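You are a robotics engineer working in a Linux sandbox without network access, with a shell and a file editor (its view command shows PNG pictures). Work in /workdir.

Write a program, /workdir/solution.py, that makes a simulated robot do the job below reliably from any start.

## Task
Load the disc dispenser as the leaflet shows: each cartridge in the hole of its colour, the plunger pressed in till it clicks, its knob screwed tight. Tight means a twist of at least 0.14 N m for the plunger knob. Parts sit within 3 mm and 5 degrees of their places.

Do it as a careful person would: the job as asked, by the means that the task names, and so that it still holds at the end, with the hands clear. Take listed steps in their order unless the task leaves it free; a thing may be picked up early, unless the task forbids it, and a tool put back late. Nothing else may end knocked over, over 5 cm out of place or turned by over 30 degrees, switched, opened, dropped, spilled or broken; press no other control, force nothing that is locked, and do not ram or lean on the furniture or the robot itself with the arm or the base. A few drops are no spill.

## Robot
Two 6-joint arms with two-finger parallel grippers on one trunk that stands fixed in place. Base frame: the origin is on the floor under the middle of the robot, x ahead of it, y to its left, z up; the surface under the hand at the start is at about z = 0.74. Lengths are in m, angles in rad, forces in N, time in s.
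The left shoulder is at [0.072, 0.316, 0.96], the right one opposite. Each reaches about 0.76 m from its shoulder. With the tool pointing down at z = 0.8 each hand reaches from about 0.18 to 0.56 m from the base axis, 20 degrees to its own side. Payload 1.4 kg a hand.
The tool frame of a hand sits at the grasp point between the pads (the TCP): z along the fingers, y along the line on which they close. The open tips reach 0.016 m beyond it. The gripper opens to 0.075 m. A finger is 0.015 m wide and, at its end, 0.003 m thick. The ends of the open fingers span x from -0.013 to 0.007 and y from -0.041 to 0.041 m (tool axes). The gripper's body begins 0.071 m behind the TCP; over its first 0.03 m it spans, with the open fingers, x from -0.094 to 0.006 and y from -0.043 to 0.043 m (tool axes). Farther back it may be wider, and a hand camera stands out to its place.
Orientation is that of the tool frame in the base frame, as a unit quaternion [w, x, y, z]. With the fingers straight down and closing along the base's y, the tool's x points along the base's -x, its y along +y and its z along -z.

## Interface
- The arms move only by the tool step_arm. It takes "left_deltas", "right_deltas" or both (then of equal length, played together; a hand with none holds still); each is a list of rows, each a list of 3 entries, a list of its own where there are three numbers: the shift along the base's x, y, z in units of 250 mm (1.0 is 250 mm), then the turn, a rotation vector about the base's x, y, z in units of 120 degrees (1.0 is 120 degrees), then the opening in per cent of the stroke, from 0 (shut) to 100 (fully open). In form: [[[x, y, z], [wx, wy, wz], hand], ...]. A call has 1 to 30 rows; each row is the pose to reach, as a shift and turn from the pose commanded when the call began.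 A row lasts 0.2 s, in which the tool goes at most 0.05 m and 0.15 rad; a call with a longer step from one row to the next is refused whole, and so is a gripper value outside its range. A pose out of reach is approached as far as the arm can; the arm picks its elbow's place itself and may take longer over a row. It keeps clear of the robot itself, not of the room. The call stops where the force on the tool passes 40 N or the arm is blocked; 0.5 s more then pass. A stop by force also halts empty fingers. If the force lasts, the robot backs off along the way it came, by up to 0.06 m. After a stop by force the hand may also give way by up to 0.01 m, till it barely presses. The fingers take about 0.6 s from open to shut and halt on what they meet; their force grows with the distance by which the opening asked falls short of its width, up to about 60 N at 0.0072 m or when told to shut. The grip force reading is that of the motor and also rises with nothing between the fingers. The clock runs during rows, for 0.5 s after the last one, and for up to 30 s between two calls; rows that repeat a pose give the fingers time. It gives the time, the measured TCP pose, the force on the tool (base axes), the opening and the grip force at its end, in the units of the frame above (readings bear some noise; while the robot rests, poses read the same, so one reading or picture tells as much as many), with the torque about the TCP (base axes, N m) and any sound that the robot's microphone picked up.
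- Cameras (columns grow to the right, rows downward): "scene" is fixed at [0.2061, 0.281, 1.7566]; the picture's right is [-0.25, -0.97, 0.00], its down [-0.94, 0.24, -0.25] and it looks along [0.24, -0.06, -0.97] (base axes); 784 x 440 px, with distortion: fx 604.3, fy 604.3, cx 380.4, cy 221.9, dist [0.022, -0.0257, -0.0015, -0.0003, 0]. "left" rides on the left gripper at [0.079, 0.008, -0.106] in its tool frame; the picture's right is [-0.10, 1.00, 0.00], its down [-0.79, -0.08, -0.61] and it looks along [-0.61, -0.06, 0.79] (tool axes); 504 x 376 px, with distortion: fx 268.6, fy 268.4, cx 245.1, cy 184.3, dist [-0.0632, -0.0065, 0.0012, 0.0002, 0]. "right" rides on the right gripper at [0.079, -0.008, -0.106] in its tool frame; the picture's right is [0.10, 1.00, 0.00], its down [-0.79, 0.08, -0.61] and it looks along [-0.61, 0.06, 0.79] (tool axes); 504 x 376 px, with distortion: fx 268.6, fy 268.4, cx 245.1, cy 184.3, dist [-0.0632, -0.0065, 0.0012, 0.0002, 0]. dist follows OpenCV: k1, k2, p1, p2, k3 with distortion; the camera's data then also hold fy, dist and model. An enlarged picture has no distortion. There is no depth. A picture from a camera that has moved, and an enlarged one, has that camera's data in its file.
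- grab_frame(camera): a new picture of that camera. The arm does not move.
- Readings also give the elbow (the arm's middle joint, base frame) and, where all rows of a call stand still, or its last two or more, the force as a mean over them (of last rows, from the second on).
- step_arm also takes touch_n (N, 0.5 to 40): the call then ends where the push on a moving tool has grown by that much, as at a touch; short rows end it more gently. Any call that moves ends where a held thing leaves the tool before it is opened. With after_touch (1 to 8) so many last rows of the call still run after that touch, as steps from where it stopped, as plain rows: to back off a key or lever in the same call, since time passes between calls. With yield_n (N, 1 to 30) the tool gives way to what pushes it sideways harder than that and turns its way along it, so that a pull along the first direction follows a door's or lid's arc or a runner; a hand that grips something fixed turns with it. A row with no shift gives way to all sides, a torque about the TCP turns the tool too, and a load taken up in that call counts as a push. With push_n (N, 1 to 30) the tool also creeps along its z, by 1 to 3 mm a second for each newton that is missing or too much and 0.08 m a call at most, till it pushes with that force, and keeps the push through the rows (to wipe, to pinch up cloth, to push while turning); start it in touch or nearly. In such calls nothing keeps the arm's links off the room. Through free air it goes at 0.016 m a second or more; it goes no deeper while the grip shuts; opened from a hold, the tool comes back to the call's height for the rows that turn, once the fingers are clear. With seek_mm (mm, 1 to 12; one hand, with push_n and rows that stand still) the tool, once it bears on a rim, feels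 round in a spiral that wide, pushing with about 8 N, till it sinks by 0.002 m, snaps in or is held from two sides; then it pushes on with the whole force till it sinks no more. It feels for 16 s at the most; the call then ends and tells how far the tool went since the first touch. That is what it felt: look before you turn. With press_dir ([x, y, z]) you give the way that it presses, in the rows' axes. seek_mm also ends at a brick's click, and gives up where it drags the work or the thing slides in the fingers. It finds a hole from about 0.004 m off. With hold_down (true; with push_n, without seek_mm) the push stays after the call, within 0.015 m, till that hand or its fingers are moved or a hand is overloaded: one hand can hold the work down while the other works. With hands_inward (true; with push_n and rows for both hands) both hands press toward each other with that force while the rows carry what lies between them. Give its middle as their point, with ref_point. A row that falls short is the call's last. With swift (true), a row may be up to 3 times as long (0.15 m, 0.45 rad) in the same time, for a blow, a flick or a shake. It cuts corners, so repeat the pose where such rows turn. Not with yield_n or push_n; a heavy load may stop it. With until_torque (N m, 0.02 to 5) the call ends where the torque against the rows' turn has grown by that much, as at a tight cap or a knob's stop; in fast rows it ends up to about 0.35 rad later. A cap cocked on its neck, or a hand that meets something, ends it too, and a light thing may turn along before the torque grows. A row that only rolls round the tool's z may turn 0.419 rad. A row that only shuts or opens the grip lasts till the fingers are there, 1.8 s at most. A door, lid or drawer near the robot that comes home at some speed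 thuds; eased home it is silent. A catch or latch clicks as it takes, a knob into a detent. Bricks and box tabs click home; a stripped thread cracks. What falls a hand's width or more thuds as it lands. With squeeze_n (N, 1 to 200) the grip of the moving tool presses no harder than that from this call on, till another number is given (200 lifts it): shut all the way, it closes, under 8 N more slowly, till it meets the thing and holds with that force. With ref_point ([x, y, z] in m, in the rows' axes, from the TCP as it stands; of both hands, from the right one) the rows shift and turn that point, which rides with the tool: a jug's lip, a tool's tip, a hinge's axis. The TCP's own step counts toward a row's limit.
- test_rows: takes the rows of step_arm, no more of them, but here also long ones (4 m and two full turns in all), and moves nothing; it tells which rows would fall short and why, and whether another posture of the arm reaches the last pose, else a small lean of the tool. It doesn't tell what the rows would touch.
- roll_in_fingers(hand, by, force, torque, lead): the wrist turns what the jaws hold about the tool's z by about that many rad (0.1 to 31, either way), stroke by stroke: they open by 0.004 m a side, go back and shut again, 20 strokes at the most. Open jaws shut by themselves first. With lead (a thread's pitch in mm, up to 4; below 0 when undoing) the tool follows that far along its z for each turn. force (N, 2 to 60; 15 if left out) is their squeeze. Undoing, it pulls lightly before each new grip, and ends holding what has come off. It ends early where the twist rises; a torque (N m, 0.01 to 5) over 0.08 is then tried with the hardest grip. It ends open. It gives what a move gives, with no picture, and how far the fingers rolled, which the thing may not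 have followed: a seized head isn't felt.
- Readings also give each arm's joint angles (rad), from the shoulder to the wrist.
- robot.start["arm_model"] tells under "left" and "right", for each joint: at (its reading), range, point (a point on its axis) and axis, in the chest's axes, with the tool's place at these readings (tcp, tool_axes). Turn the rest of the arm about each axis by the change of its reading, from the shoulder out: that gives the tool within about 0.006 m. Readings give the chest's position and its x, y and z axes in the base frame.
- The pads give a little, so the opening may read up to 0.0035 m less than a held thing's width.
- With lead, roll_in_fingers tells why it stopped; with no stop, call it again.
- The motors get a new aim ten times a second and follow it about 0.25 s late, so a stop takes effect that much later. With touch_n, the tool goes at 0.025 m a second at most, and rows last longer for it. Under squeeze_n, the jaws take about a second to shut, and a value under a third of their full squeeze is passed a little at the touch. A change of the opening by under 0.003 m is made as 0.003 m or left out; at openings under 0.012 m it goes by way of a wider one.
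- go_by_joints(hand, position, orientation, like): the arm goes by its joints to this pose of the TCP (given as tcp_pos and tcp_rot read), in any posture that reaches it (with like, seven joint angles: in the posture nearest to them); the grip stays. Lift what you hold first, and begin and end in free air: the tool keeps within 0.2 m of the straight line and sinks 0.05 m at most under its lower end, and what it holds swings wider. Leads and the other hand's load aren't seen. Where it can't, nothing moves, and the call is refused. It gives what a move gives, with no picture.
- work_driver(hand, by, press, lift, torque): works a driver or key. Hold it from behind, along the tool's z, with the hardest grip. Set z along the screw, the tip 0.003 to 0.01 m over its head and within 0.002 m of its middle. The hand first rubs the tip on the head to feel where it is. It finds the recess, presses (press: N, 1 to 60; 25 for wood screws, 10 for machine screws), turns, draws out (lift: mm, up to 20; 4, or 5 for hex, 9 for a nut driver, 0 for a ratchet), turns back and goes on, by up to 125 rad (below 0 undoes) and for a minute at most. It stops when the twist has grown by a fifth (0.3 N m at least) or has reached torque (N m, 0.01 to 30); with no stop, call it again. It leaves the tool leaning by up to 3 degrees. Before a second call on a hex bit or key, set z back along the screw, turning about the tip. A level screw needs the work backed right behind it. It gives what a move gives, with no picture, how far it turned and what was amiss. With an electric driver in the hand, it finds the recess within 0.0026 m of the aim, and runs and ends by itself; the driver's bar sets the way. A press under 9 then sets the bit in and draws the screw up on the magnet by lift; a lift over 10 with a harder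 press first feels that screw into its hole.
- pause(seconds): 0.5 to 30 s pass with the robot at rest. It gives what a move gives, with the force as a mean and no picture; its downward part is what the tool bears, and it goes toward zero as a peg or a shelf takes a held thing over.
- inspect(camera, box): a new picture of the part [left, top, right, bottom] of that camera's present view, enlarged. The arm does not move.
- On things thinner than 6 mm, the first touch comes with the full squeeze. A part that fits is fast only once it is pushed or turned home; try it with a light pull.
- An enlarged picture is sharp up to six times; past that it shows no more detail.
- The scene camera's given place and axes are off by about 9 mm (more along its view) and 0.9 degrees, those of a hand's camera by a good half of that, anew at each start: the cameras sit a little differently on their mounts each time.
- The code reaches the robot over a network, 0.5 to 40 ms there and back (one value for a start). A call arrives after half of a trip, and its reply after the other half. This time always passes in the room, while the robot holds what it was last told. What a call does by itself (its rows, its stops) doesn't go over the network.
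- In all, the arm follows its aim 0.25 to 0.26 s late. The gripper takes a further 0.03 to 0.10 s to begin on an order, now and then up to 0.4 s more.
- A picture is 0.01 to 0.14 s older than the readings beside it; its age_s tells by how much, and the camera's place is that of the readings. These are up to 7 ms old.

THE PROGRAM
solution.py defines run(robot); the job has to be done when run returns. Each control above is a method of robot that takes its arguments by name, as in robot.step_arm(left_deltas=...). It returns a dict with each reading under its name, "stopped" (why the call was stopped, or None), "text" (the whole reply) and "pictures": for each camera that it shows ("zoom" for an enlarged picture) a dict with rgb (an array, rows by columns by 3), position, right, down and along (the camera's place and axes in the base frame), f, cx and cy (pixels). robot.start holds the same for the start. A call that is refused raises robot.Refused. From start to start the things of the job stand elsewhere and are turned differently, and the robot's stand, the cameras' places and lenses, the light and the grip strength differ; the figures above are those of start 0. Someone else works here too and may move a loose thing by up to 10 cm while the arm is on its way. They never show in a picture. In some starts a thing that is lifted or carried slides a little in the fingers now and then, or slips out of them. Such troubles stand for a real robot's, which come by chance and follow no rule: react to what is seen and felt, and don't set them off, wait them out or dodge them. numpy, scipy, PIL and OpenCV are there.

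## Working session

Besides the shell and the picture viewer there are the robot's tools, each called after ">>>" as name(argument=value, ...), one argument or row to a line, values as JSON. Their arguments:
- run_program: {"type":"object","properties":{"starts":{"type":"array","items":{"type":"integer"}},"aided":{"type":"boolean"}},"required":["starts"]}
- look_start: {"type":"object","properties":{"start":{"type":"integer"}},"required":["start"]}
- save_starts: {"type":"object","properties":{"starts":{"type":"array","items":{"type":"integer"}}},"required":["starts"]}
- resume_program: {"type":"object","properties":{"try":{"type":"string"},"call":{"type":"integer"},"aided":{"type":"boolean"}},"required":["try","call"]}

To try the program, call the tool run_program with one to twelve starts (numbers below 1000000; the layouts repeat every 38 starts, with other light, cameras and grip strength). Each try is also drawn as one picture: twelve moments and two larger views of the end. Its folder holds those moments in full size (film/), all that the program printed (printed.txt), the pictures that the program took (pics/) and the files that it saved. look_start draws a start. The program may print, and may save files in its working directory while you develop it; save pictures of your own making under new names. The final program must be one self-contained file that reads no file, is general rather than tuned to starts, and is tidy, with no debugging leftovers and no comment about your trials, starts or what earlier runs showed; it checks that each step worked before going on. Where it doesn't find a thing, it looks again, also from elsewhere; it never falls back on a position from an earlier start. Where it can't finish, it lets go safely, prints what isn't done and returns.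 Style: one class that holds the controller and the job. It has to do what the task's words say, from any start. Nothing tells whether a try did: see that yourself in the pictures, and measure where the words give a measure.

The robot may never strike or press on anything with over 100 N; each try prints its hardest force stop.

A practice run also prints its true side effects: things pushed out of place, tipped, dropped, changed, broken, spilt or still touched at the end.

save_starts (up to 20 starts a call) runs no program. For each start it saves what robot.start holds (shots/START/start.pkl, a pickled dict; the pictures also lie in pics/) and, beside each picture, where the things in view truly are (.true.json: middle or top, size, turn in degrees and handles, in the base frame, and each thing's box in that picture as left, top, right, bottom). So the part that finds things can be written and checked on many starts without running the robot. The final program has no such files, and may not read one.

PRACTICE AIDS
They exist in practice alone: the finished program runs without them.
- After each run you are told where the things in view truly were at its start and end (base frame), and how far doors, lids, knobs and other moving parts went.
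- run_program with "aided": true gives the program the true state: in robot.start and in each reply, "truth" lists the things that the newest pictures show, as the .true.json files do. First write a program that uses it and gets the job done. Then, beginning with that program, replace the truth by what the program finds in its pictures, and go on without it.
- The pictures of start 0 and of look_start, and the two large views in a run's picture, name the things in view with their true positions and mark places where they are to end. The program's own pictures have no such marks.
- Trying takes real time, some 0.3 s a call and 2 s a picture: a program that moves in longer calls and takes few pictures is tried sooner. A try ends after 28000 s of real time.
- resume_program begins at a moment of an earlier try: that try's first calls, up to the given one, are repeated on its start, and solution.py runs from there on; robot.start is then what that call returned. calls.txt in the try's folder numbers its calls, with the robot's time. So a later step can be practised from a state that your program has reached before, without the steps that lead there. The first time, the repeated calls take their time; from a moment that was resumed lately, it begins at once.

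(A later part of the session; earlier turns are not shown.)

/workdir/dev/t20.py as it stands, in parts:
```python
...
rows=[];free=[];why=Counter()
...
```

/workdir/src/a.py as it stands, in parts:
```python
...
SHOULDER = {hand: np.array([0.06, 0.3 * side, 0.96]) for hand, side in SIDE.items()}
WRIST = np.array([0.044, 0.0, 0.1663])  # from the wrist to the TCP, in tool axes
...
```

```bash
cd /workdir; sed -n 1,420p src/c.py
```

```text
class Loader:
    """Controls one arm at a time, self.hand, and does the job with it. A step that goes wrong raises RuntimeError."""

    def __init__(self, robot):
        self.robot = robot
        self.state = dict(robot.start)  # the latest readings
        self.lens = robot.start["pictures"]
        self.hand = "left"
        self.aim = {hand: self.motors(hand) for hand in SIDE}  # the angles to which the motors were last sent
        self.astray = set(SIDE)  # the hands whose aim is known only roughly
        self.opening = {hand: STROKE for hand in SIDE}
        self.drag = {hand: np.array([6, 22, 14, 12, 11, 12]) / 1000 for hand in SIDE}  # by which joints trail their aim
        self.bias = {hand: np.zeros(6) for hand in SIDE}  # by which they sag below it
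        self.offset = {hand: np.zeros(6) for hand in SIDE}  # by which they lie off their readings
        self.shoulder = dict(SHOULDER)
        self.mount = {}  # each camera's pose in its tool's frame
        for hand in SIDE:
            (p, R), raw = self.tool(hand), self.lens[hand]
            axes = np.array([raw["right"], raw["down"], raw["along"]]).T
            self.mount[hand] = R.T @ (raw["position"] - p), turn(rotvec(R.T @ axes))
        self.calibrated, self.parked, self.ready = [], set(), False
        self.poses = {}  # where the body and the parts were last seen
        self.stands = {}  # the bit of block under each part, as a post
        self.placed = []
        self.held = None  # the held part's name, and its pose in the tool's frame
        self.heard = ""

    # Moving an arm

    def read(self, reply):
        self.state.update(reply)
        self.heard += reply.get("heard") or ""
        return reply

    def width(self):
        return self.state[self.hand + "_width"]

    def motors(self, hand=None):
        hand = hand or self.hand
        j, side = self.state[hand + "_joint angles"], SIDE[hand]
        return np.array([-side * j[0], j[1], j[3], j[4], side * (j[5] - np.pi / 2), side * j[6]])

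    def tool(self, hand=None):
        hand = hand or self.hand
        return forward(self.shoulder[hand], self.motors(hand) + self.offset[hand])

    def angles(self, p, R, hand=None):
        """The motors' angles for a tool pose."""
        hand = hand or self.hand
        return inverse(self.shoulder[hand], p, R) - self.offset[hand]

    def levers(self, q, point=None):
        """How the TCP, or another point that rides with the tool, follows each motor at these angles."""
        shoulder, q = self.shoulder[self.hand], q + self.offset[self.hand]
        p, R = forward(shoulder, q)
        local = np.zeros(3) if point is None else R.T @ (point - p)
        moved = [forward(shoulder, q + 1e-5 * e) for e in np.eye(6)]
        return np.array([p1 - p + (R1 - R) @ local for p1, R1 in moved]).T / 1e-5

    def command(self, aims, **options):
        """Send the motors through these angles."""
        hand, shoulder, rows = self.hand, SHOULDER[self.hand], []
        self.parked.discard(hand)
        for aim in aims:
            last = rows[-1] if rows else self.aim[hand]
            (p0, R0), (p1, R1) = forward(shoulder, last), forward(shoulder, aim)
            count = int(max(np.linalg.norm(p1 - p0) / 0.045, np.linalg.norm(rotvec(R1 @ R0.T)) / 0.135)) + 1
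            rows += list(np.linspace(last, aim, count + 1)[1:])
        for chunk in np.array_split(rows, (len(rows) + 29) // 30):
            p0, R0 = forward(shoulder, self.aim[hand])
            deltas = [[((p - p0) / 0.25).tolist(), (rotvec(R @ R0.T) / np.radians(120)).tolist(),
                       100 * self.opening[hand] / STROKE] for p, R in (forward(shoulder, q) for q in chunk)]
            reply = self.read(self.robot.step_arm(**{hand + "_deltas": deltas}, **options))
            self.aim[hand] = chunk[-1]
            if reply["stopped"]:
                self.guess_aim()
                raise RuntimeError(reply["stopped"])

    def guess_aim(self):
        """After a stop, tell roughly from the motors' effort at which angles they now aim."""
        hand, reply = self.hand, self.read(self.robot.pause(seconds=2))
        q, force = self.motors(), reply.get(hand + "_mean force", reply[hand + "_wrist_force"])
        self.aim[hand] = q - np.r_[force @ self.levers(q)[:, :3], 0, 0, 0] / STIFFNESS
        self.astray.add(hand)

    def find_aim(self):
        """Rock the free arm either way: what the motors aim at lies midway between the places where it rests."""
        hand, centre, ends = self.hand, self.aim[self.hand], []
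        for way in (-1, 1, -1):
            self.command([centre + way * np.array([0.03, 0.06, -0.06, 0.05, 0.05, 0.05])] * 5)
            ends.append(self.motors())
        self.say('  aim off by', hand, ((np.mean(ends[1:], 0) + self.bias[hand] - centre) * 1000).round(), (np.diff(ends[1:], axis=0) * 500).round())
        self.aim[hand] = self.aim[hand] + np.mean(ends[1:], 0) + self.bias[hand] - centre
        self.astray.discard(hand)

    def drive(self, path, learn=True, push=0):
        """Follow a path of angles, leading each joint by its friction and by what a downward push (N) takes."""
        hand = self.hand
        path = np.vstack([self.motors(), np.clip(path, JOINT_LOW - [0, 0, 0.1, 0, 0, 0] - 0.04, JOINT_HIGH + 0.04)])
        lead = np.clip(np.diff(path, axis=0) * (len(path) - 1) / 0.002, -1, 1)
        centres = path + self.bias[hand]
        if push:
            centres -= [push * self.levers(q)[2] / STIFFNESS for q in path]
        aims = centres[1:] + lead * self.drag[hand]
        first = centres[0] + 0.8 * lead[0] * self.drag[hand]
        rest = centres[-1] + 0.4 * lead[-1] * self.drag[hand]
        settling = 5 if path[:, 2].min() < 1 and np.ptp(path[:, 2]) > 0.1 else 2
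        self.command([first, *aims, *[aims[-1]] * settling, rest])
        if learn and hand not in self.astray:
            short = np.clip(path[-1] - self.motors(), -0.01, 0.01) * (np.abs(lead[-1]) == 1)
            self.bias[hand] += 0.2 * short
            self.drag[hand] = np.clip(self.drag[hand] + 0.2 * short * lead[-1], 0.002, 0.045)

    def move(self, p, R=None, pace=0.03, **options):
        """Take the TCP to a pose, sweeping round the shoulder, by about pace metres a row."""
        shoulder, (p0, R0) = self.shoulder[self.hand], self.tool()
        sweep = bearing(shoulder, p) - bearing(shoulder, p0)
        end, R = swivelled(p, R0 if R is None else R, shoulder, -sweep)
        twist = self.angles(end, R)[5] - self.angles(p0, R0)[5]
        swing = rotvec(about(2, -twist) @ R @ R0.T)
        count = int(max(np.linalg.norm(p - p0) / pace, (abs(twist) + np.linalg.norm(swing)) / 0.11)) + 2
        shares = np.linspace(0, 1, count + 1)[1:]
        shares = 0.5 * shares + 0.25 * (1 - np.cos(np.pi * shares))
        path = np.array([self.angles(p0 + s * (end - p0), about(2, s * twist) @ turn(s * swing) @ R0) for s in shares])
        path[:, 0] += shares * sweep
        self.drive(path, **options)

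    def swivel(self, centre, angle, sink=0.0, push=0):
        """Turn the hand about the upright through a point."""
        p, R = self.tool()
        shares = np.linspace(0, 1, int(abs(angle) / 0.11) + 2)[1:]
        path = [self.angles(*swivelled(p - s * sink * UP, R, centre, s * angle)) for s in shares]
        self.drive(path, learn=False, push=push)

    def nudge(self, change, **options):
        self.drive([self.motors() + change], **options)

    def press(self, force):
        self.nudge(np.zeros(6), learn=False, push=force)

    def rise(self, height=CLEAR, **options):
        p = self.tool()[0]
        if p[2] < height - 0.008:
            self.move(np.r_[p[:2], height], **options)

    def grip(self, opening, force=None):
        self.opening[self.hand] = opening
        self.command([self.aim[self.hand]] * 3, **({"squeeze_n": force} if force else {}))

    def leftmost(self):
        """How far to the left a hand may go, as the bench ends at a wall there."""
        return max(self.poses["body"][0][1] + 0.33, 0.35) if "body" in self.poses else 0.35

    def park(self):
        if self.hand not in self.parked:
            self.rise()
            y = min(0.46 * SIDE[self.hand], self.leftmost())
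            self.move(np.array([0.285 if abs(y) < 0.42 else 0.25, y, 0.99]), attitude(0, 0.1))
            if self.hand in self.astray:
                self.find_aim()
            self.parked.add(self.hand)

    def use(self, hand):
        """Go on with this hand, which has to be empty; the other one is parked."""
        if hand != self.hand or hand in self.astray:
            self.park()
            self.hand = hand

    # What is known of the things

    def target(self, name):
        """The pose in which a part belongs."""
        p, R = self.poses["body"]
        return p + R @ (UP * SHAPES[name].seat + (hole_place(name) if name in RINGS else 0)), R

    def held_pose(self):
        p, R = self.tool()
        return p + R @ self.held[1], R @ self.held[2]

    def pose(self, name):
        return self.held_pose() if self.held and self.held[0] == name else self.poses[name]

    def height(self, name):
        """How far above its place a part was last known to be."""
        p, R = self.target(name)
        return (self.pose(name)[0] - p) @ R[:, 2]

    def entered(self, name):
        """Whether a part was last known to be in its hole, or on the stud."""
        if name not in self.poses:
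            return False
        (p, R), height = self.target(name), self.height(name)
        aside = np.linalg.norm(self.pose(name)[0] - p - height * R[:, 2])
        return bool(aside < 0.008 and -0.008 < height < SHAPES[name].mouth - 0.002)

    def posts(self, without):
        """All that is known to be on the table or in the hand, but for one thing."""
        poses = {name: self.target(name) if name in self.placed else self.pose(name) for name in self.poses}
        posts = [post for name, pose in poses.items() if name != without for post in posts_of(name, *pose)]
        return np.reshape(posts + list(self.stands.values()), (-1, 5))

    # Seeing

    def camera(self, name):
        raw = self.lens[name]
        if name in SIDE:
            p, R = self.tool(name)
            p, R = p + R @ self.mount[name][0], R @ self.mount[name][1]
        else:
            p, R = raw["position"], np.array([raw["right"], raw["down"], raw["along"]]).T
        return {"p": p, "R": R, "f": raw["f"], "centre": np.array([raw["cx"], raw["cy"]])}

    def look(self, points, margin, name=None):
        """An enlarged picture of some points and a margin round them."""
        name = name or self.hand
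        camera, points = self.camera(name), np.atleast_2d(points)
        uv = project(camera, points)
        pad = margin * camera["f"] / np.maximum((points - camera["p"]) @ camera["R"][:, 2:], 0.05)
        size = np.array(self.lens[name]["rgb"].shape[1::-1])
        low = np.clip((uv - pad).min(0), 0, size - 40)
        high = np.clip((uv + pad).max(0), low + 40, size)
        raw = self.robot.inspect(camera=name, box=[int(v) for v in (*low, *high)])["pictures"]["zoom"]
        return develop(raw, camera["p"], camera["R"])

    def look_at(self, name, p, R, margin=0.012):
        return self.look([p, p - R[:, 2] * SHAPES[name].length], SHAPES[name].radius + margin)

    def fit(self, pic, name, p, R, spread):
        """Fit a thing's outline, leaving out what the fingers and the other things hide."""
        posts, (tool_p, tool_R), gap = self.posts(name), self.tool(), self.width() / 2 - 0.0006
        posts = posts[np.linalg.norm(posts[:, :2] - p[:2], axis=1) < 0.2]

        def hidden(points):
            sight = pic["p"] - points
            sight /= np.linalg.norm(sight, axis=1, keepdims=True)
            lines = points[:, None] + sight[:, None] * np.arange(0.002, 0.13, 0.005)[:, None]
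            x, y, z = np.moveaxis((lines - tool_p) @ tool_R, -1, 0)
            fingers = (x < 0.008) & (x > z - 0.026) & (z < 0.017) & (abs(y) > gap) & (abs(y) < gap + 0.007 - 0.2 * z)
            return (fingers | (clearance(lines, posts) < 0)).any(1)

        return self.note(name, pic, hidden, fit_outline(pic, name, p, R, spread, hidden))

    def see_body(self, radius=0.015, near=None):
        """Whether the body shows within that radius of where it was, or of another place; its pose is renewed."""
        tracking = near is None and radius < 0.02
        near = self.poses["body"][0] if near is None else near
        pic = self.look(near, 0.045 + radius)
        if self.hand in self.calibrated:
            spreads, heights = [leeway([3, 3, 2.5], [0.8, 0.8, 2])], [near[2] if tracking else TOP]
        else:
            spreads, heights = [leeway([6, 6, 10], [5, 5, 3])] * 2, [TOP, TOP + 0.025, TOP - 0.025]
        known = [(near, level(self.poses["body"][1]))] if tracking else []
        spotted = (pose for height in heights for pose in spot_body(pic, np.r_[near[:2], height], radius, 2))
        for p, R in chain(known, spotted):
            for spread in spreads:
                p, R, share = self.fit(pic, "body", p, R, spread)
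            if share > 0.5:
                self.poses["body"] = p, R
                return True
        return False

    def see_part(self, name, radius=0.0, pose=None, least=0.3):
        """Find a standing part at or round a pose, trying farther along the line of sight while it fits badly."""
        p, R = pose or self.poses[name]
        pic = self.look_at(name, p, R, 0.012 + radius)
        sight = (p - pic["p"]) / np.linalg.norm(p - pic["p"])
        axes = about(2, np.arctan2(sight[1], sight[0]))
        guesses = [(p, R)] + (spot_upright(pic, name, p, radius, 2) if radius else [])
        tries = [(guesses[0], 0.0025 * axes[:, 0], 0.72), *[(guess, 0.008 * axes[:, 0], 0.72) for guess in guesses],
                 *[(guess, 0.016 * sight, 0.6) for guess in guesses[:2]]]
        best = least - 0.05
        for guess, depth, enough in tries:
            if best < enough:
                spread = leeway([0, 2.5, 1.5], [1, 1, 0], axes)
                spread[:3, 0] = depth
                p, R, share = self.fit(pic, name, *guess, spread)
                if share > best + 0.05:
                    best, self.poses[name] = share, (p, R)
        return best > least

    def see_seated(self, name, height):
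        """Whether a part shows in its hole or on the stud, about that far above its place."""
        if not self.see_body():
            return False
        p, R = self.target(name)
        p = p + height * R[:, 2]
        p, R, share = self.fit(self.look_at(name, p, R), name, p, R, leeway([0.4, 0.4, 4], [0.7, 0.7, 0]))
        if share > 0.3:
            self.poses[name] = p, R
        return share > 0.3

    def follow(self, name, radius=0.0):
        """Look at a part anew. One that sits in the body is followed by way of the body."""
        if not self.entered(name):
            return self.see_part(name, radius)
        height, seen = self.height(name), self.see_body(max(radius, 0.015))
        p, R = self.target(name)
        self.poses[name] = p + height * R[:, 2], R
        return seen

    def see_held(self, whole=False):
        """Check that the part is still in the fingers, and see how it has slid and pivoted there.

        Its distance from the camera is trusted only when its whole length shows.
        """
        name, (p, R), (tool_p, tool_R) = self.held[0], self.held_pose(), self.tool()
        if self.width() < 0.0065:
            self.poses[name], self.held = (p, R), None
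            raise RuntimeError(f"the {name} part is not in the fingers")
        pic, best = self.look_at(name, p, R), 0.2
        axes = np.c_[np.cross(tool_R[:, 1], R[:, 2]), tool_R[:, 1], R[:, 2]]
        for slide, pivot in [(1, 1), (5, 5), (7, 20)]:
            spread = leeway([slide * (1 if whole and name != "knob" else 0.1), 0.4, slide], [0.5, pivot, 0], axes)
            spread[:3, 4] = np.cross(spread[3:, 4], p - tool_p - tool_R @ PAD)
            seen_p, seen_R, share = self.fit(pic, name, p, R, spread)
            if share > best + 0.05:
                best, self.held = share, (name, tool_R.T @ (seen_p - tool_p), tool_R.T @ seen_R)
            if best > 0.7 or (best > 0.35 and pivot > 1):
                break
        return best > 0.2

    # Finding things

    def view(self, point, swing=0.0, pitch=0.45, away=0.22, height=CLEAR):
        """Bring the hand's camera to look at a point, from as near that direction as the arm allows."""
        for ease in np.arange(0, 1.01, 0.05):
            R = attitude(bearing(SHOULDER[self.hand], point) + swing * (1 - ease ** 2), pitch + ease * (0.9 - pitch))
            sight = R @ [-0.35, 0, 0.94]
            p = point - sight * max(away, 0.15 / -sight[2]) - R @ self.mount[self.hand][0]
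            p[2] = max(p[2], height)
            if self.strain(self.hand, p, R) < 1.5:
                self.rise(height)
                self.move(p, R)
                return True
        return False

    def nearer_hand(self, point):
        return min(self.calibrated or SIDE,
                   key=lambda hand: np.linalg.norm(point - SHOULDER[hand]) - 0.08 * (hand == self.hand))

    def find_body(self):
        """Find the body anywhere: by the hand's camera as it stands, by the scene camera, by looking round."""
        if "body" in self.poses and self.see_body(0.12):
            return
        middle, height = np.array([0.48, 0, TOP]), self.tool()[0][2] if self.held else CLEAR
        leads = [p for p, _ in spot_body(self.look(middle, 0.5, "scene"), middle, 0.45, 1)]
        leads += [self.poses["body"][0]] if "body" in self.poses else []
        for swing, point in product((0, 0.7, -0.7), leads + [np.array([x, y, TOP]) for x, y in LOOKOUTS]):
            if not self.held:
                self.use(self.nearer_hand(point))
            if self.view(point, swing, away=0.28, height=height) and self.see_body(0.14, point):
                return
        raise LookupError("the dispenser's body was not found")

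    def identify(self, pic, name, near):
        """Take a closer look at what may be a part in a picture, standing in its block or on the table."""
        shape = SHAPES[name]
        for in_block in [False] if name == "knob" else [True, False]:
            top = np.r_[near[:2], shape.standing if in_block else TABLE + shape.length]
            for p, R in spot_upright(pic, name, top, 0.22, 3 if in_block else 2):
                if np.linalg.norm((p - self.poses["body"][0])[:2]) < 0.06:
                    continue
                if in_block:
                    self.stands[name] = [*p[:2], 0.028, TABLE, 0.777]
                if self.see_part(name, 0.012, (p, R), 0.6 if name == "knob" else 0.55):
                    return True
                self.stands.pop(name, None)
        return False

    def search(self, names):
        """Look for parts round where they were last seen, then all over the table, till the first is found."""
        missing = list(names)
        leads = [self.poses[names[0]][0][:2]] if names[0] in self.poses else []
        for name in names:
            self.poses.pop(name, None)
            self.stands.pop(name, None)
        lookouts = sorted(LOOKOUTS[:4], key=lambda xy: -xy[1] * SIDE[self.hand]) + LOOKOUTS[4:]
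        for swing in (0, 0.8, -0.8):
            for x, y in leads + lookouts:
                point = np.array([x, y, 0.78])
                self.use(self.nearer_hand(point))
                self.opening[self.hand] = STROKE
                if not self.view(point, swing, away=0.33):
                    continue
                pic = self.look(point, 0.3)
                self.wide(pic)
                missing = [name for name in missing if not self.identify(pic, name, point)]
                if names[0] not in missing and (len(names) < len(ORDER) or not missing):
                    return
            if names[0] not in missing:
                return
        raise LookupError(f"the {names[0]} part was not found")

    # Calibrating

    def fingertips(self):
        p, R = self.tool()
        return p + (TIP + np.outer([-0.5, 0.5], [0, STROKE + 0.0031, 0])) @ R.T

    def fit_mount(self, pics):
        """Find the camera's place on the hand from the open fingertips, which alone stay dark in all pictures."""
        (p, R), tips = self.tool(), self.fingertips()
        seen = spot_tips(np.max([pic["image"].mean(2) for pic in pics], 0), project(pics[-1], tips))
        if seen is None:
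            return False
        rays, gap = ray(pics[-1], seen), tips[1] - tips[0]
        rays *= np.linalg.lstsq(np.c_[-rays[0], rays[1]], gap, rcond=None)[0][:, None]
        if np.linalg.norm(rays[1] - rays[0] - gap) > 0.002:
            return False
        self.mount[self.hand] = R.T @ ((tips - rays).mean(0) - p), self.mount[self.hand][1]
        return True

    def fit_arm(self, sightings):
        """Find the joints' offsets and the camera's mounting with which the body stands still and level.

        The shoulder is shifted so that the TCP's reading stays true with the hand hanging straight ahead.
        """
        hand, (mount_p, mount_R) = self.hand, self.mount[self.hand]
        ahead = SHOULDER[hand] + [0.35, 0, 0]
        home = inverse(SHOULDER[hand], ahead, DOWN)
```

```bash
cd /workdir; sed -n 421,900p src/c.py
```

```text
        def shoulder(x):
            return ahead - forward(np.zeros(3), home + x[:6])[0] + x[12] * UP

        def mount(x):
            return TIP + x[6:9] + turn(x[9:12]) @ (mount_p - TIP), turn(x[9:12]) @ mount_R

        def bodies(x):
            camera_p, camera_R = mount(x)
            for q, p, R in sightings:
                tool_p, tool_R = forward(shoulder(x), q + x[:6])
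                yield tool_p + tool_R @ (camera_p + camera_R @ p), tool_R @ camera_R @ R

        def misses(x):
            found = list(bodies(x))
            flat = [[(p[2] - TOP) / 0.001, *(R[:2, 2] / 0.003)] for p, R in found]
            still = [[*((p1 - p0)[:2] / 0.0015), rotvec(R1 @ R0.T)[2] / 0.005]
                     for (p0, R0), (p1, R1) in zip(found, found[1:])]
            likely = x / np.repeat([0.01, 0.08, 0.0005, 0.007, 0.003], [3, 3, 3, 3, 1])
            return np.r_[np.ravel(flat), np.ravel(still), likely]

        x = least_squares(misses, np.zeros(13), loss="soft_l1", x_scale=0.01).x
        x = least_squares(misses, x, loss="cauchy", f_scale=2, x_scale=0.01).x
        self.offset[hand], self.mount[hand], self.shoulder[hand] = x[:6], mount(x), shoulder(x)
        self.poses["body"] = list(bodies(x))[-1]
        self.say('cal', hand, len(sightings), np.degrees(x[:6]).round(1), ((shoulder(x) - SHOULDER[hand]) * 1000).round(1), 'res', np.abs(misses(x)[:-13]).max().round(1), np.std(misses(x)[:-13]).round(2), 'body', self.poses["body"][0])
        self.calibrated.append(hand)

    def calibrate(self):
        """Look at the body from several sides to learn how the hand and its camera lie off the motors' readings."""
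        sightings, pics = [], []
        views = [(0.9, 0.5), (0.45, 0.15), (0, 0.7), (-0.45, 0.15), (-0.9, 0.5), (0, 0.3), (0.7, 0.7), (-0.7, 0.7)]
        for swing, pitch in views * 2:
            near = np.r_[self.poses["body"][0][:2], TOP]
            if not self.view(near, swing, pitch):
                continue
            if self.see_body(0.05, near) or self.see_body(0.13, near):
                camera, (p, R) = self.camera(self.hand), self.poses["body"]
                sightings.append((self.motors(), camera["R"].T @ (p - camera["p"]), camera["R"].T @ R))
            pics.append(self.look(self.fingertips(), 0.02))
            if len(sightings) >= 5 and self.fit_mount(pics):
                self.fit_arm(sightings)
                return

    # Planning

    def strain(self, hand, p, R):
        """0 for a pose well within the arm's reach, 10 at its limit or near the wall, and over 1000 out of reach."""
        q = self.angles(p, R, hand)
        spare = np.minimum(q - JOINT_LOW, JOINT_HIGH - q).min()
        outside = max(p[1], (p - R @ WRIST)[1]) - self.leftmost()
        return 10 * max(1 - spare / 0.35, 0) ** 3 + 1000 * (spare < 0) + 100 * max(outside, 0)

    def best_grasp(self, hand, name, p, R, pitch):
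        """The cheapest way round to hold a part at a pose and to lift it: its cost and the tool's attitude."""
        points, posts = hand_points(SHAPES[name].opening), self.posts(name)
        lift = UP * min(carry_lift(name, p), 0.04 if name == "knob" else 1)
        best = 1e4, 0, None
        for swing in np.radians(sorted(range(-100, 101, 10), key=abs)):
            tool_R = attitude(bearing(self.shoulder[hand], p) + swing, pitch)
            tool_p = grasp_point(name, p, R, tool_R)
            cost = swing ** 2 + self.strain(hand, tool_p, tool_R) + 0.3 * self.strain(hand, tool_p + lift, tool_R)
            if cost < min(best[0], 300):
                tight = (1 - clearance(tool_p + points[:, :3] @ tool_R.T, posts) / points[:, 3]).max()
                sight = np.linspace(tool_p + tool_R @ self.mount[hand][0], p - np.outer([0.002, 0.02], R[:, 2]), 25)
                hidden = (clearance(sight, posts) < 0.004).any(0).mean()
                best = min(best, (cost + hidden + 10 * max(tight, 0) ** 2 + 1000 * (tight > 0.8), swing, tool_R))
        return best[0], best[2]

    def plan(self, name):
        """The best hand and attitude to take a part with; one that also reaches the part's place, if there is any."""
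        ways = []
        for hand, pitch in product(self.calibrated, np.radians(np.arange(5, 71, 5))):
            here, tool_R = self.best_grasp(hand, name, *self.poses[name], pitch)
            if here < 300:
                there = min(self.best_grasp(hand, name, *self.target(name), pitch)[0], 100)
                ways.append((here + there + 6 * (pitch - 0.4) ** 2 + 0.5 * (hand != self.hand), hand, tool_R))
        if not ways:
            raise RuntimeError(f"the {name} part is out of reach")
        self.say(name, 'plan', *[(round(float(c), 1), h, round(np.degrees(np.arccos(-R[2, 2])))) for c, h, R in [min(ways, key=lambda way: way[0])]])
        return min(ways, key=lambda way: way[0])[1:]

    def held_pitch(self):
        """The hand's pitch at which the held part is upright."""
        axis = self.held[2][:, 2]
        return np.arctan2(-axis[0], -axis[2])

    # Taking and carrying a part

    def hover(self, name, tool_R):
        """Look down on a part from the side from which it is to be taken; how far it is from where it was expected."""
        self.rise()
        self.opening[self.hand] = SHAPES[name].opening
        top, R = self.poses[name]
        above = np.r_[grasp_point(name, top, R, tool_R)[:2], CLEAR]
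        self.move(backed_off(above, tool_R, top - R[:, 2] * SHAPES[name].length / 2), tool_R)
        if not self.follow(name, 0.025):
            raise RuntimeError(f"the {name} part is not where it was")
        return np.linalg.norm(self.poses[name][0] - top)

    def descend(self, p, R):
        """Move the empty hand in among the things, and check that nothing held it up."""
        self.move(p, R, pace=0.02)
        if np.linalg.norm(p - self.tool()[0]) > 0.015:
            raise RuntimeError("something is in the hand's way")

    def approach(self, name, tool_R):
        """Go on from hovering to just over a part."""
        p = grasp_point(name, *self.poses[name], tool_R) + 0.028 * UP
        if np.linalg.norm((p - self.tool()[0])[:2]) > 0.02:
            self.move(np.r_[p[:2], max(p[2], 0.91)], tool_R)
        self.descend(p, tool_R)
        if not (self.follow(name) or self.follow(name, 0.025)):
            raise RuntimeError(f"the {name} part is not where it was")

    def take_hold(self, name):
        (p, R), (tool_p, tool_R) = self.poses[name], self.tool()
        self.held = name, tool_R.T @ (p - tool_p) * [1, 0, 1], tool_R.T @ R

    def close_in(self, name, tool_R):
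        """Bring the open fingers round a part by sight, and grip it."""
        lead = np.zeros(3)
        for attempt in range(4):
            self.descend(grasp_point(name, *self.poses[name], tool_R) + lead, tool_R)
            if not self.follow(name):
                raise RuntimeError(f"the {name} part is not between the fingers")
            miss = grasp_point(name, *self.poses[name], tool_R) - self.tool()[0]
            if np.linalg.norm(miss) < 0.0025 + 0.0005 * attempt:
                break
            lead += 0.7 * miss * (attempt > 0)
        self.take_hold(name)
        self.grip(0, SHAPES[name].squeeze)
        self.take_hold(name)  # the hand gives a little as it grips
        self.say('  gripped', attempt, (miss * 1000).round(1), self.width())

    def grasp(self, name):
        for _ in range(3):
            hand, tool_R = self.plan(name)
            self.use(hand)
            if self.hover(name, tool_R) < 0.01:
                break
        self.approach(name, tool_R)
        self.close_in(name, tool_R)

    def let_go(self):
        name = self.held[0]
        self.poses[name], self.held = self.held_pose(), None
        self.grip(SHAPES[name].opening)

    def fetch(self, name):
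        """Take a part from wherever it is and lift it clear."""
        if name not in self.poses:
            self.search([name])
        self.grasp(name)
        self.see_held()
        p, lift = self.tool()[0], carry_lift(name, self.poses[name][0])
        self.move(p + min(lift, 0.045) * UP, pace=0.012)
        self.see_held()
        self.rise(p[2] + lift)
        self.see_held(whole=True)
        self.say('  lifted', self.lean())

    def present(self, height, place=None, **options):
        """Hold the part upright, that far above its place or above another one."""
        (p, R), (tool_p, tool_R) = self.held_pose(), self.tool()
        goal_p, goal_R = place or self.target(self.held[0])
        axis = np.cross(R[:, 2], goal_R[:, 2])
        swing = turn(axis * np.arccos(min(R[:, 2] @ goal_R[:, 2], 1)) / (np.linalg.norm(axis) + 1e-9))
        self.move(goal_p + height * goal_R[:, 2] + swing @ (tool_p - p), swing @ tool_R, **options)

    def bring(self):
        """Carry the held part over its place; False if the arm can't reach there with the part as it is held."""
        name = self.held[0]
        for _ in range(4):
            p, R = self.target(name)
            cost, tool_R = self.best_grasp(self.hand, name, p, R, self.held_pitch())
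            if cost >= 100:
                return False
            above = p + carry_lift(name, p) * UP - tool_R @ self.held[1]
            self.move(backed_off(above, tool_R, self.poses["body"][0]), tool_R)
            self.see_held(whole=True)
            if not self.see_body(0.03):
                self.find_body()
            if np.linalg.norm(self.target(name)[0] - p) < 0.025:
                break
        self.present(carry_lift(name, p) - 0.005)
        self.say('  over', self.lean())
        return True

    def set_down(self):
        """Stand the held part on a free spot of the table, from which it can be taken anew."""
        name, ways = self.held[0], []
        posts = self.posts(name)
        for x, y in product(np.arange(0.32, 0.53, 0.05), np.arange(-0.3, 0.31, 0.05)):
            p = np.array([x, y, TABLE + SHAPES[name].length])
            room = (np.linalg.norm(posts[:, :2] - p[:2], axis=1) - posts[:, 2]).min()
            if room > 0.06:
                cost, tool_R = self.best_grasp(self.hand, name, p, np.eye(3), self.held_pitch())
                far = max(np.linalg.norm(p - SHOULDER[hand]) for hand in self.calibrated)
                if cost < 300:
                    ways.append((cost + 20 * far - 20 * min(room, 0.12), p, tool_R))
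        if not ways:
            raise RuntimeError(f"there is no spot to put the {name} part down")
        _, p, tool_R = min(ways, key=lambda way: way[0])
        self.say('  set down at', p)
        self.move(p + carry_lift(name, p) * UP - tool_R @ self.held[1], tool_R)
        for height, pace in [(0.03, 0.02), (0.01, 0.01), (-0.004, 0.004)]:
            self.see_held(whole=True)
            self.present(height, (p, np.eye(3)), pace=pace, learn=height > 0)
            self.say('    down', self.held_pose()[0], self.lean())
        self.press(0)
        self.let_go()
        self.stands.pop(name, None)
        self.rise(pace=0.015)

    # Putting a part in

    def mouth_error(self, sure=True):
        """From the held part's lower end to the mouth of its hole, as a fresh look shows it."""
        name, shape = self.held[0], SHAPES[self.held[0]]
        if not all([self.see_held(), self.see_body()]) and sure:
            raise RuntimeError(f"the {name} part and its place are not both in sight")
        (p, R), (goal_p, goal_R) = self.held_pose(), self.target(name)
        return goal_p + (shape.mouth - shape.length) * goal_R[:, 2] - p + shape.length * R[:, 2]

    def end_levers(self):
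        """How the held part's lower end follows each motor."""
        p, R = self.held_pose()
        return self.levers(self.motors(), p - R[:, 2] * SHAPES[self.held[0]].length)

    def line_up(self, beyond):
        """Trim the wrist till sinking the shoulder alone would take the part's end through the mouth; its error then.

        The aim lies that much beyond the mouth as the camera sees it, since distance is what the camera tells worst.
        """
        sight = (self.poses["body"][0] - self.camera(self.hand)["p"]) * [1, 1, 0]
        for trims in range(10):
            error, levers = self.mouth_error() + beyond * sight / np.linalg.norm(sight), self.end_levers()
            wrist = np.linalg.solve(levers[:, [1, 3, 4]], error)[1:]
            trim = levers[:, 3:5] @ wrist
            self.say('    trim', trims, (error * 1000).round(1), (trim * 1000).round(1), self.lean())
            if np.linalg.norm(trim[:2]) < 0.001 + 0.0001 * max(trims - 4, 0):
                return error
            if min(-error[2], trim[2] - error[2]) < 0.0025 or -error[2] > 0.016:
                self.present(SHAPES[self.held[0]].mouth + 0.008, pace=0.006)
            else:
                self.nudge(np.r_[0, 0, 0, wrist, 0])
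        return None

    def enter(self):
        """Bring the held part's lower end into its hole, or onto the stud; False if it stays on the rim."""
        name, mouth = self.held[0], SHAPES[self.held[0]].mouth
        self.present(mouth + 0.017, pace=0.015)
        self.mouth_error()
        for beyond in np.array([0.3, 1, -1, 2.3, -2.3, 0, 3.6, -3.6]) / 1000:
            self.present(mouth + 0.007, pace=0.006)
            error = self.line_up(beyond)
            for depth in [] if error is None else [0.008, 0.012, 0.015]:
                self.nudge(np.r_[0, (error[2] - depth) / self.end_levers()[2, 1], 0, 0, 0, 0], learn=False)
                error = self.mouth_error()
                self.say('  dived', beyond * 1000, depth * 1000, (error * 1000).round(1), self.lean())
                if np.linalg.norm(error[:2]) > abs(beyond) + 0.003 or (depth > 0.01 and error[2] < 0.001):
                    break
                if error[2] > (0.003 if name == "knob" else 0.0045):
                    return True
            self.move(self.tool()[0] + 0.012 * UP, pace=0.006)
        self.present(mouth + 0.017, pace=0.015)
        return False

    def sink(self, height, enough):
        """Lower the held part in its hole, and see that it followed."""
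        name = self.held[0]
        for extra in (0, 0.003, 0.007):
            if self.height(name) > enough:
                self.present(height - extra, pace=0.007, learn=False)
                self.mouth_error(sure=False)
                self.say('  sunk', round(self.height(name) * 1000, 1), self.lean())
        if self.height(name) > enough + 0.008:
            raise RuntimeError(f"the {name} part sticks in its hole")

    def see_in_place(self, name, height):
        """Draw the hand back and look, from other sides if need be, whether a part sits in the body."""
        self.rise(min(self.tool()[0][2] + 0.035, CLEAR), pace=0.015)
        for swing in (None, 0, 0.8, -0.8):
            if swing is not None and self.view(self.poses["body"][0], swing) and not self.see_body(0.03):
                self.find_body()
            if self.see_seated(name, height):
                self.say('  placed', round(self.height(name) * 1000, 1))
                return True
        return False

    def seat_cartridge(self, name):
        self.sink(0.025, 0.033)
        self.sink(-0.003, 0.002)
        self.let_go()
        return self.see_in_place(name, 0) and self.height(name) < 0.002

    def seat_plunger(self):
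        """Press the plunger in, harder and harder, till it clicks."""
        self.sink(0.027, 0.034)
        self.sink(0.008, 0.014)
        for force in range(6, 34, 3):
            if "snap" in self.heard:
                break
            with suppress(RuntimeError):  # a hard push may count as a blocked arm
                self.press(force)
        self.say('  pressed', force - 3, self.heard)
        self.press(0)
        self.let_go()
        return self.see_in_place("plunger", 0) and self.height("plunger") < (0.002 if "snap" in self.heard else 0.0003)

    # Screwing the knob

    def stroke_plan(self):
        """The hand, its attitude at the start of a stroke, and the stroke's angle."""
        place, ways = self.target("knob"), []
        for hand, pitch in product(self.calibrated, np.radians(np.arange(15, 66, 5))):
            yaws = bearing(self.shoulder[hand], place[0]) + np.arange(-1.3, 1.31, 0.05)
            tools = {yaw: attitude(yaw, pitch) for yaw in yaws}
            free = [yaw for yaw, R in tools.items() if self.strain(hand, grasp_point("knob", *place, R), R) < 3]
            if len(free) > 6:
                cost = 2 * pitch ** 2 - np.ptp(free) + 0.3 * (hand != self.hand)
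                ways.append((cost, hand, tools[max(free)], np.ptp(free)))
        if not ways:
            raise RuntimeError("the knob can't be turned where it is")
        return min(ways, key=lambda way: way[0])[1:]

    def twist_knob(self, angle, push, seating):
        """Turn the held knob clockwise, pressing it down, till it is tight or takes the body along.

        The steps are short once it is seating. Gives the twist at the end, and whether the body was seen to follow.
        """
        heading, moment, twist, dragged = self.poses["body"][1], self.hand + "_moment", 0, False
        self.press(push)
        self.moments = []
        while angle > 0.03 and twist < TIGHT and not dragged:
            step = min(0.1 if seating or twist > FRICTION else 0.24, angle)
            self.swivel(self.held_pose()[0], -step, step / (2 * np.pi) * LEAD, push)
            angle -= step
            twist = self.state[moment][2]
            self.moments.append(twist)
            if twist > FRICTION:
                twist = np.mean([twist] + [self.read(self.robot.pause(seconds=0.5))[moment][2] for _ in range(3)])
                seating = seating or twist > FRICTION + 0.02
                dragged = self.see_body() and rotvec(heading @ self.poses["body"][1].T)[2] > 0.05
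                self.moments.append((float(twist.round(2)), float(np.degrees(rotvec(heading @ self.poses["body"][1].T)[2]).round(1))))
        self.say('  stroke', push, self.moments, 'call', self.robot.n)
        return twist, dragged

    def screw_knob(self):
        """Screw the knob down stroke by stroke; whether it ends tight and seated."""
        if self.held:
            self.press(0)
            self.let_go()
            if not (self.see_in_place("knob", 0.005) and self.entered("knob")):
                return False
        hand, tool_R, angle = self.stroke_plan()
        self.say('strokes', hand, round(angle, 2), np.degrees(np.arccos(-tool_R[2, 2])).round())
        self.use(hand)
        self.hover("knob", tool_R)
        self.approach("knob", tool_R)
        push, twist = 9, 0
        for _ in range(int(40 / angle) + 1):
            p, R = self.target("knob")
            self.poses["knob"] = p + 0.002 * UP, R
            self.close_in("knob", tool_R)
            self.say('  body', self.poses["body"][0], np.degrees(rotvec(level(self.poses["body"][1]))[2]).round(1))
            twist, dragged = self.twist_knob(angle, push, twist > FRICTION)
            self.press(0)
            self.let_go()
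            if twist > TIGHT - 0.05 * dragged:
                return self.see_in_place("knob", 0) and self.height("knob") < 0.0025
            push = min(push + 3 * dragged, 15)  # a harder push holds the body better on the table
            self.swivel(self.target("knob")[0], rotvec(tool_R @ self.tool()[1].T)[2])
        return False

    # The whole job

    def prepare(self):
        """Park both hands, calibrate them on the body, and find the parts."""
        for self.hand in SIDE:
            self.park()
        self.find_body()
        for hand in sorted(set(SIDE) - set(self.calibrated), key=lambda hand: hand != self.hand):
            self.use(hand)
            self.calibrate()
        if not self.calibrated:
            raise RuntimeError("the dispenser's body was not seen well enough")
        self.search(ORDER)
        self.ready = True

    def install(self, name):
        """One attempt at getting a part into its place; whether it is there and fast."""
        if not self.entered(name):
            if not self.held:
                self.fetch(name)
            if not (self.bring() and self.enter()):
                self.set_down()
                return False
        if name == "knob":
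            return self.screw_knob()
        if not self.held:
            self.grasp(name)
        return self.seat_plunger() if name == "plunger" else self.seat_cartridge(name)

    def recover(self, name):
        """After a mishap, bring the hand clear and, if the part isn't in it, look for the part anew."""
        if self.held and (self.entered(name) or self.width() < 0.0065):
            self.press(0)
            self.let_go()
        if self.held:
            self.rise(self.tool()[0][2] + carry_lift(name, self.held_pose()[0]), pace=0.015)
            if self.see_held(whole=True):
                return
            self.set_down()
        self.grip(max(self.opening[self.hand], SHAPES[name].opening))
        if name in self.poses and np.linalg.norm((self.poses[name][0] - self.poses["body"][0])[:2]) < 0.07:
            heights = [max(self.height(name), 0), 0.002] if self.entered(name) else [0.002]
            if any(self.see_in_place(name, height) for height in heights):
                return
        self.find_body()
        self.search([other for other in ORDER[ORDER.index(name):] if other == name or other in RINGS])

    def persist(self, name):
        """Try to get a part into its place, again and again; the first one also gets the robot ready."""
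        reason = "it would not go home"
        self.heard = ""
        for attempt in range(8):
            try:
                if not self.ready:
                    self.prepare()
                elif attempt:
                    self.recover(name)
                if self.install(name):
                    return
                self.say('  AGAIN', name)
            except (RuntimeError, self.robot.Refused) as mishap:
                self.say('  MISHAP', mishap, 'call', self.robot.n)
                reason = mishap
        raise RuntimeError(f"the {name} part could not be put in place: {reason}")

    def withdraw(self):
        """Leave what is held in its hole or on the table, and take the hand out of the way."""
        if self.held and self.entered(self.held[0]):
            self.let_go()
        elif self.held:
            self.rise(self.tool()[0][2] + carry_lift(self.held[0], self.held_pose()[0]))
            self.set_down()
        self.park()

    def load(self):
        try:
            for name in ORDER:
                self.persist(name)
                self.placed.append(name)
        except (RuntimeError, LookupError, ValueError) as trouble:
            print("Not done:", ", ".join(ORDER[len(self.placed):]), "-", trouble)
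            self.say('FAILED', repr(trouble), __import__('traceback').format_exc())
        try:
            self.withdraw()
        except (RuntimeError, self.robot.Refused) as trouble:
            print("The hand could not be taken clear:", trouble)
```

```bash
cd /workdir; cat src/dev.py src/test_map.py src/test_setdown.py; cat dev/t20.py; cat dev/t19.py; ls runs | tail -30; cat dev/ed.py
```

```text
import pickle, time
np.set_printoptions(precision=4, suppress=True, linewidth=170)
class Tap:
    def __init__(self, robot, say):
        self.r, self.start, self.Refused, self.n, self.say = robot, robot.start, robot.Refused, 0, say
    def __getattr__(self, name):
        def call(**kw):
            r = getattr(self.r, name)(**kw); self.n += 1
            if name != 'inspect':
                with open('texts.txt', 'a') as f: f.write('## %d %s %s\n%s\n' % (self.n, name, {k: (len(v) if k.endswith('deltas') else v) for k, v in kw.items()}, r['text']))
            odd = {k: v for k, v in r.items() if v and not k.startswith(('left', 'right', 'chest', 'clock', 'text', 'pictures', 'truth')) and 'times' not in k and not k.startswith(('stops so far', 'stopped in'))}
            if odd: self.say('    REPLY', self.n, odd)
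            return r
        return call
class Dev(Loader):
    def __init__(self, robot):
        self.count = 0
        super().__init__(Tap(robot, self.say))
    def say(self, *a):
        with open('say.txt', 'a') as f: print('%4.0f' % self.state['clock'], *a, file=f)
    def dump(self, e, pic):
        e.update(jpg=cv2.imencode('.jpg', np.clip(pic['image'], 0, 255).astype(np.uint8), [1, 92])[1], tool=self.tool(), width=self.width(), held=self.held, call=self.robot.n, hand=self.hand, **{k: pic[k] for k in ('p', 'R', 'f', 'centre')})
        with open('log.pkl', 'ab') as f: pickle.dump(e, f)
        self.count += 1
    def note(self, name, pic, hidden, result):
        p, R, q = result
        self.dump(dict(tag='%s %.2f t%.0f' % (name, q, self.state['clock']), name=name, uv=outline_lines(pic, name, p, R, hidden)[0].astype(np.float32), pose=(p, R), q=q), pic)
        return result
    def wide(self, pic):
        self.dump(dict(tag='wide t%.0f' % self.state['clock'], name='wide', uv=np.zeros((0, 2))), pic); self.say('    wide #%d' % (self.count - 1))
    def lean(self):
        p, R = self.held_pose()
        return 'top %s lean %s #%d' % ((self.held[1] * 1000).round(1), np.degrees(R[:2, 2]).round(1), self.count - 1)
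def run(robot):
    t = time.time(); x = Dev(robot); x.load()
    x.say('end', 'real %.0f cpu %.0f' % (time.time() - t, time.process_time()), {h: ((x.bias[h] * 1000).round(), (x.drag[h] * 1000).round()) for h in SIDE})
def run(robot):
    x = Dev(robot)
    for x.hand in SIDE: x.park()
    out = []
    rng = np.random.default_rng(0)
    for n in range(500):
        hand = 'left' if n % 2 else 'right'
        p0, R0 = forward(SHOULDER[hand], x.aim[hand])
        b = -SIDE[hand] * rng.uniform(-0.3, 1.2); z = rng.uniform(0.765, 1.02); pitch = rng.uniform(0, 1.25); swing = rng.uniform(-1.4, 1.4) * rng.choice([0.3, 1])
        R = attitude(b + swing, pitch)
        d = np.array([np.cos(b), np.sin(b), 0])
        ps = [SHOULDER[hand] * [1, 1, 0] + z * UP + r * d for r in np.arange(0.42, 0.12, -0.011)]
        poses = [(np.r_[ps[0][:2], 0.99], R)] + [(p, R) for p in ps]
        rows = [[((p - p0) / 0.25).tolist(), (rotvec(Rr @ R0.T) / np.radians(120)).tolist(), 50] for p, Rr in poses]
        try: r = robot.test_rows(**{hand + '_deltas': rows}); t = r['text']
        except robot.Refused as e: t = 'REFUSED ' + str(e)
        out.append((hand, poses, t))
    pickle.dump(out, open('map.pkl', 'wb'))
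    for o in out[:6]: print(o[2])
class Dev(Dev):
    done = set()
    def bring(self):
        name = self.held[0]
        if name in ('green', 'purple', 'plunger', 'knob') and name not in self.done:
            self.done.add(name); return False
        return super().bring()
import pickle,re
exec(open('src/a.py').read())
np.set_printoptions(precision=3,suppress=True,linewidth=170)
D=pickle.load(open('runs/026_start0/map.pkl','rb'))
from collections import Counter
rows=[];free=[];why=Counter()
for hand,poses,t in D:
    m=re.search(r'fall short: row ([\d, ]+) \(row \d+: (.*?);',t)
    bad=set(map(int,m[1].split(','))) if m else set()
    why[m[2] if m else t[:30]]+=1
    qs=[inverse(SHOULDER[hand],p,R) for p,R in poses]
    within=[np.minimum(q-JOINT_LOW,JOINT_HIGH-q).min()>0 for q in qs]
    for i,(p,R) in enumerate(poses):
        if i and within[i] and i+1 not in bad: free.append((hand,p,R,qs[i]))
    for i in range(2,len(poses)):
        if i+1 in bad and i not in bad:
            if within[i]: rows.append((hand,*poses[i],qs[i]))
            break
if __name__=='__main__':
    print(why,len(rows),len(free))
    import cv2
    im=np.full((900,1800,3),255,np.uint8)
    def feats(hand,p,R,q):
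        c=p+R@[0.079,0,-0.106]; return c,np.hypot(*(c-SHOULDER[hand])[:2])
    for L,col,r in((free,(200,200,200),1),(rows,(0,0,255),3)):
        for e in L:
            c,rad=feats(*e)
            cv2.circle(im,(int(c[0]*2000),int(900-(c[2]-0.72)*2000)),r,col,-1)
            cv2.circle(im,(900+int(rad*2000),int(900-(c[2]-0.72)*2000)),r,col,-1)
    for k in range(0,1800,100): cv2.line(im,(k,0),(k,900),(255,220,200),1); cv2.putText(im,'%.2f'%(k%900/2000),(k,15),0,.5,(0,0,0),1)
    for k in range(0,900,100): cv2.line(im,(0,k),(1800,k),(255,220,200),1); cv2.putText(im,'%.2f'%(0.72+(900-k)/2000),(0,k),0,.5,(0,0,0),1)
    cv2.imwrite('v/a.png',im)
import glob,re,sys
import numpy as np
for f in sorted(glob.glob('runs/'+sys.argv[1]+'_start*/say.txt')):
    last=None; out=[]; name=None; nplan={}; dives={}
    for l in open(f):
        m=re.match(r'\s*\d+ (\w+) plan',l)
        if m: name=m[1]; last=None; nplan[name]=nplan.get(name,0)+1
        if 'dived' in l: dives[name]=dives.get(name,0)+1
        m=re.search(r'top \[(.*?)\] lean \[(.*?)\]',l)
        if m:
            v=np.array(m[1].split(),float)
            if last is not None and np.linalg.norm(v-last)>1.5: out.append((name,l.split()[1],(v-last).round(1).tolist()))
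            last=v
        if 'MISHAP' in l or 'AGAIN' in l or 'FAILED' in l or ('REPLY' in l and 'snap' not in l): out.append(l.strip()[:150])
    print(f.split('/')[1],out,'replans',[k for k,v in nplan.items() if v>1],'dives',{k:v for k,v in dives.items() if v>2})
022_start0
023_start0
023_start10
023_start11
023_start14
023_start15
023_start16
023_start17
023_start18
023_start19
023_start20
023_start21
023_start5
024_start10
024_start14
024_start15
024_start22
024_start23
024_start24
024_start25
024_start26
024_start27
024_start28
024_start31
024_start32
025_start28
025_start34
025_start35
025_start36
026_start0
def sub(path, old, new):
    s=open(path).read(); assert s.count(old)==1,(path,old,s.count(old)); open(path,'w').write(s.replace(old,new))
def between(path, a, b, new):
    s=open(path).read(); i=s.index(a); j=s.index(b,i) if b else len(s); open(path,'w').write(s[:i]+new+s[j:])
A,B,C='src/a.py','src/b.py','src/c.py'
```

```bash
cd /workdir; cat > dev/t21.py <<'E'
import sys; sys.path.insert(0,'dev')
from t20 import *
def crowd(hand,p,R):
    camera, wrist = p + R @ [0.079,0,-0.106], p - R @ WRIST
    s=SHOULDER[hand]
    return np.array([0.125-np.hypot(*(camera-s)[:2]), 0.15-np.hypot(*(wrist-s)[:2]), min(0.22-camera[0],0.9-camera[2]), min(0.26-p[0],0.9-p[2])])
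c=np.array([crowd(h,p,R) for h,p,R,q in rows])
print(len(rows), np.sort(c.max(1))[:20])
for i in np.argsort(c.max(1))[:12]:
    h,p,R,q=rows[i]; print(h,p,q,c[i],p+R@[0.079,0,-0.106],p-R@WRIST)
f=np.array([crowd(h,p,R).max() for h,p,R,q in free]); print(len(free),(f>0).mean(),np.percentile(f,[50,75,90,99]))
E
python3 dev/t21.py; grep -n "out of reach" runs/02[345]_start*/texts.txt | cut -c1-330 | head -30
```

```text
294 [0.006 0.017 0.02  0.025 0.025 0.025 0.025 0.026 0.026 0.027 0.027 0.027 0.027 0.027 0.028 0.028 0.029 0.029 0.029 0.029]
right [ 0.254 -0.004  0.768] [0.999 0.57  1.972 0.539 0.235 1.316] [-0.219 -0.205 -0.103  0.006] [ 0.323 -0.078  0.852] [ 0.252 -0.002  0.94 ]
left [0.282 0.3   0.774] [-0.696  0.48   2.769 -0.066  1.234  1.614] [-0.048 -0.022  0.017 -0.022] [0.203 0.202 0.734] [0.192 0.19  0.87 ]
right [ 0.137 -0.204  0.915] [ 0.778 -0.592  2.478  1.173 -0.141 -1.044] [ 0.003  0.02  -0.107 -0.015] [ 0.045 -0.179  1.007] [ 0.153 -0.209  1.086]
right [ 0.144 -0.21   0.928] [ 1.327 -0.514  2.442  1.422 -0.601 -1.928] [-0.031  0.025 -0.067 -0.028] [ 0.036 -0.146  0.967] [ 0.09  -0.178  1.088]
left [0.193 0.287 0.902] [-0.481 -0.572  2.546  1.179  0.553  1.592] [-0.021  0.025 -0.051 -0.002] [0.138 0.177 0.951] [0.171 0.242 1.067]
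right [ 0.19  -0.107  0.875] [ 1.143 -0.608  2.824  0.185 -0.318 -0.329] [ 0.011 -0.001  0.007  0.025] [ 0.089 -0.19   0.893] [ 0.123 -0.163  1.023]
left [0.138 0.205 0.92 ] [-0.906 -0.634  2.475  1.18  -0.207 -1.035] [ 0.009  0.025 -0.104 -0.02 ] [0.176 0.299 1.004] [0.137 0.202 1.092]
right [ 0.178 -0.334  0.888] [-0.241 -0.599  2.586  1.089  0.219  1.273] [-0.013  0.026 -0.074  0.012] [ 0.127 -0.421  0.974] [ 0.181 -0.33   1.06 ]
right [ 0.191 -0.108  0.874] [ 0.969 -0.215  2.448  0.566  0.01   0.029] [ 0.002 -0.069 -0.047  0.026] [ 0.132 -0.2    0.947] [ 0.184 -0.12   1.045]
left [0.135 0.202 0.913] [-0.907 -0.62   2.493  1.201  0.243  1.298] [-0.014  0.027 -0.096 -0.013] [0.04  0.162 0.996] [0.136 0.203 1.085]
left [0.246 0.2   0.856] [-0.795 -0.594  2.88   0.234  0.536  0.619] [0.011 0.01  0.027 0.014] [0.115 0.2   0.873] [0.158 0.2   1.003]
left [ 0.198 -0.05   0.873] [-1.134  0.042  2.446 -0.18  -0.18  -0.161] [-0.123 -0.132  0.016  0.027] [0.172 0.08  0.884] [0.179 0.044 1.016]
9818 0.27093094316561417 [-0.038  0.004  0.03   0.075]
runs/025_start34/texts.txt:845:left hand out of reach, approached as far as the arm can: row 6 (row 6: the arm would meet the robot's body; short by 0.017 m and 0.0 rad)
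runs/025_start34/texts.txt:958:left hand out of reach, approached as far as the arm can: row 8 (row 8: the arm would meet the robot's body; short by 0.007 m and 0.0 rad)
runs/025_start34/texts.txt:1071:left hand out of reach, approached as far as the arm can: row 8 (row 8: the arm would meet the robot's body; short by 0.006 m and 0.0 rad)
runs/025_start34/texts.txt:1184:left hand out of reach, approached as far as the arm can: row 8 (row 8: the arm would meet the robot's body; short by 0.008 m and 0.0 rad)
runs/025_start34/texts.txt:1297:left hand out of reach, approached as far as the arm can: row 8 (row 8: the arm would meet the robot's body; short by 0.005 m and 0.0 rad)
runs/025_start34/texts.txt:1410:left hand out of reach, approached as far as the arm can: row 8 (row 8: the arm would meet the robot's body; short by 0.008 m and 0.0 rad)
runs/025_start34/texts.txt:1545:left hand out of reach, approached as far as the arm can: row 8 (row 8: the arm would meet the robot's body; short by 0.006 m and 0.0 rad)
runs/025_start35/texts.txt:4145:left hand out of reach, approached as far as the arm can: row 8 (row 8: the arm would meet the robot's body; short by 0.005 m and 0.017 rad)
runs/025_start35/texts.txt:5124:right hand out of reach, approached as far as the arm can: row 6 (row 6: the arm would meet the robot's body; short by 0.023 m and 0.035 rad)
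runs/025_start35/texts.txt:5253:right hand out of reach, approached as far as the arm can: row 11 (row 11: the arm would meet the robot's body; short by 0.009 m and 0.017 rad)
runs/025_start35/texts.txt:5382:right hand out of reach, approached as far as the arm can: row 11 (row 11: the arm would meet the robot's body; short by 0.006 m and 0.0 rad)
runs/025_start35/texts.txt:5511:right hand out of reach, approached as far as the arm can: row 11 (row 11: the arm would meet the robot's body; short by 0.011 m and 0.017 rad)
runs/025_start35/texts.txt:5640:right hand out of reach, approached as far as the arm can: row 12 (row 12: the arm would meet the robot's body; short by 0.006 m and 0.017 rad)
runs/025_start35/texts.txt:5748:right hand out of reach, approached as far as the arm can: row 9 (row 9: the arm would meet the robot's body; short by 0.007 m and 0.017 rad)
runs/025_start35/texts.txt:5856:right hand out of reach, approached as far as the arm can: row 9 (row 9: the arm would meet the robot's body; short by 0.006 m and 0.017 rad)
runs/025_start36/texts.txt:2390:right hand out of reach, approached as far as the arm can: row 11 (row 11: the arm would meet the robot's body; short by 0.009 m and 0.035 rad)
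runs/025_start36/texts.txt:2561:right hand out of reach, approached as far as the arm can: row 10 (row 10: the arm would meet the robot's body; short by 0.01 m and 0.0 rad)
```

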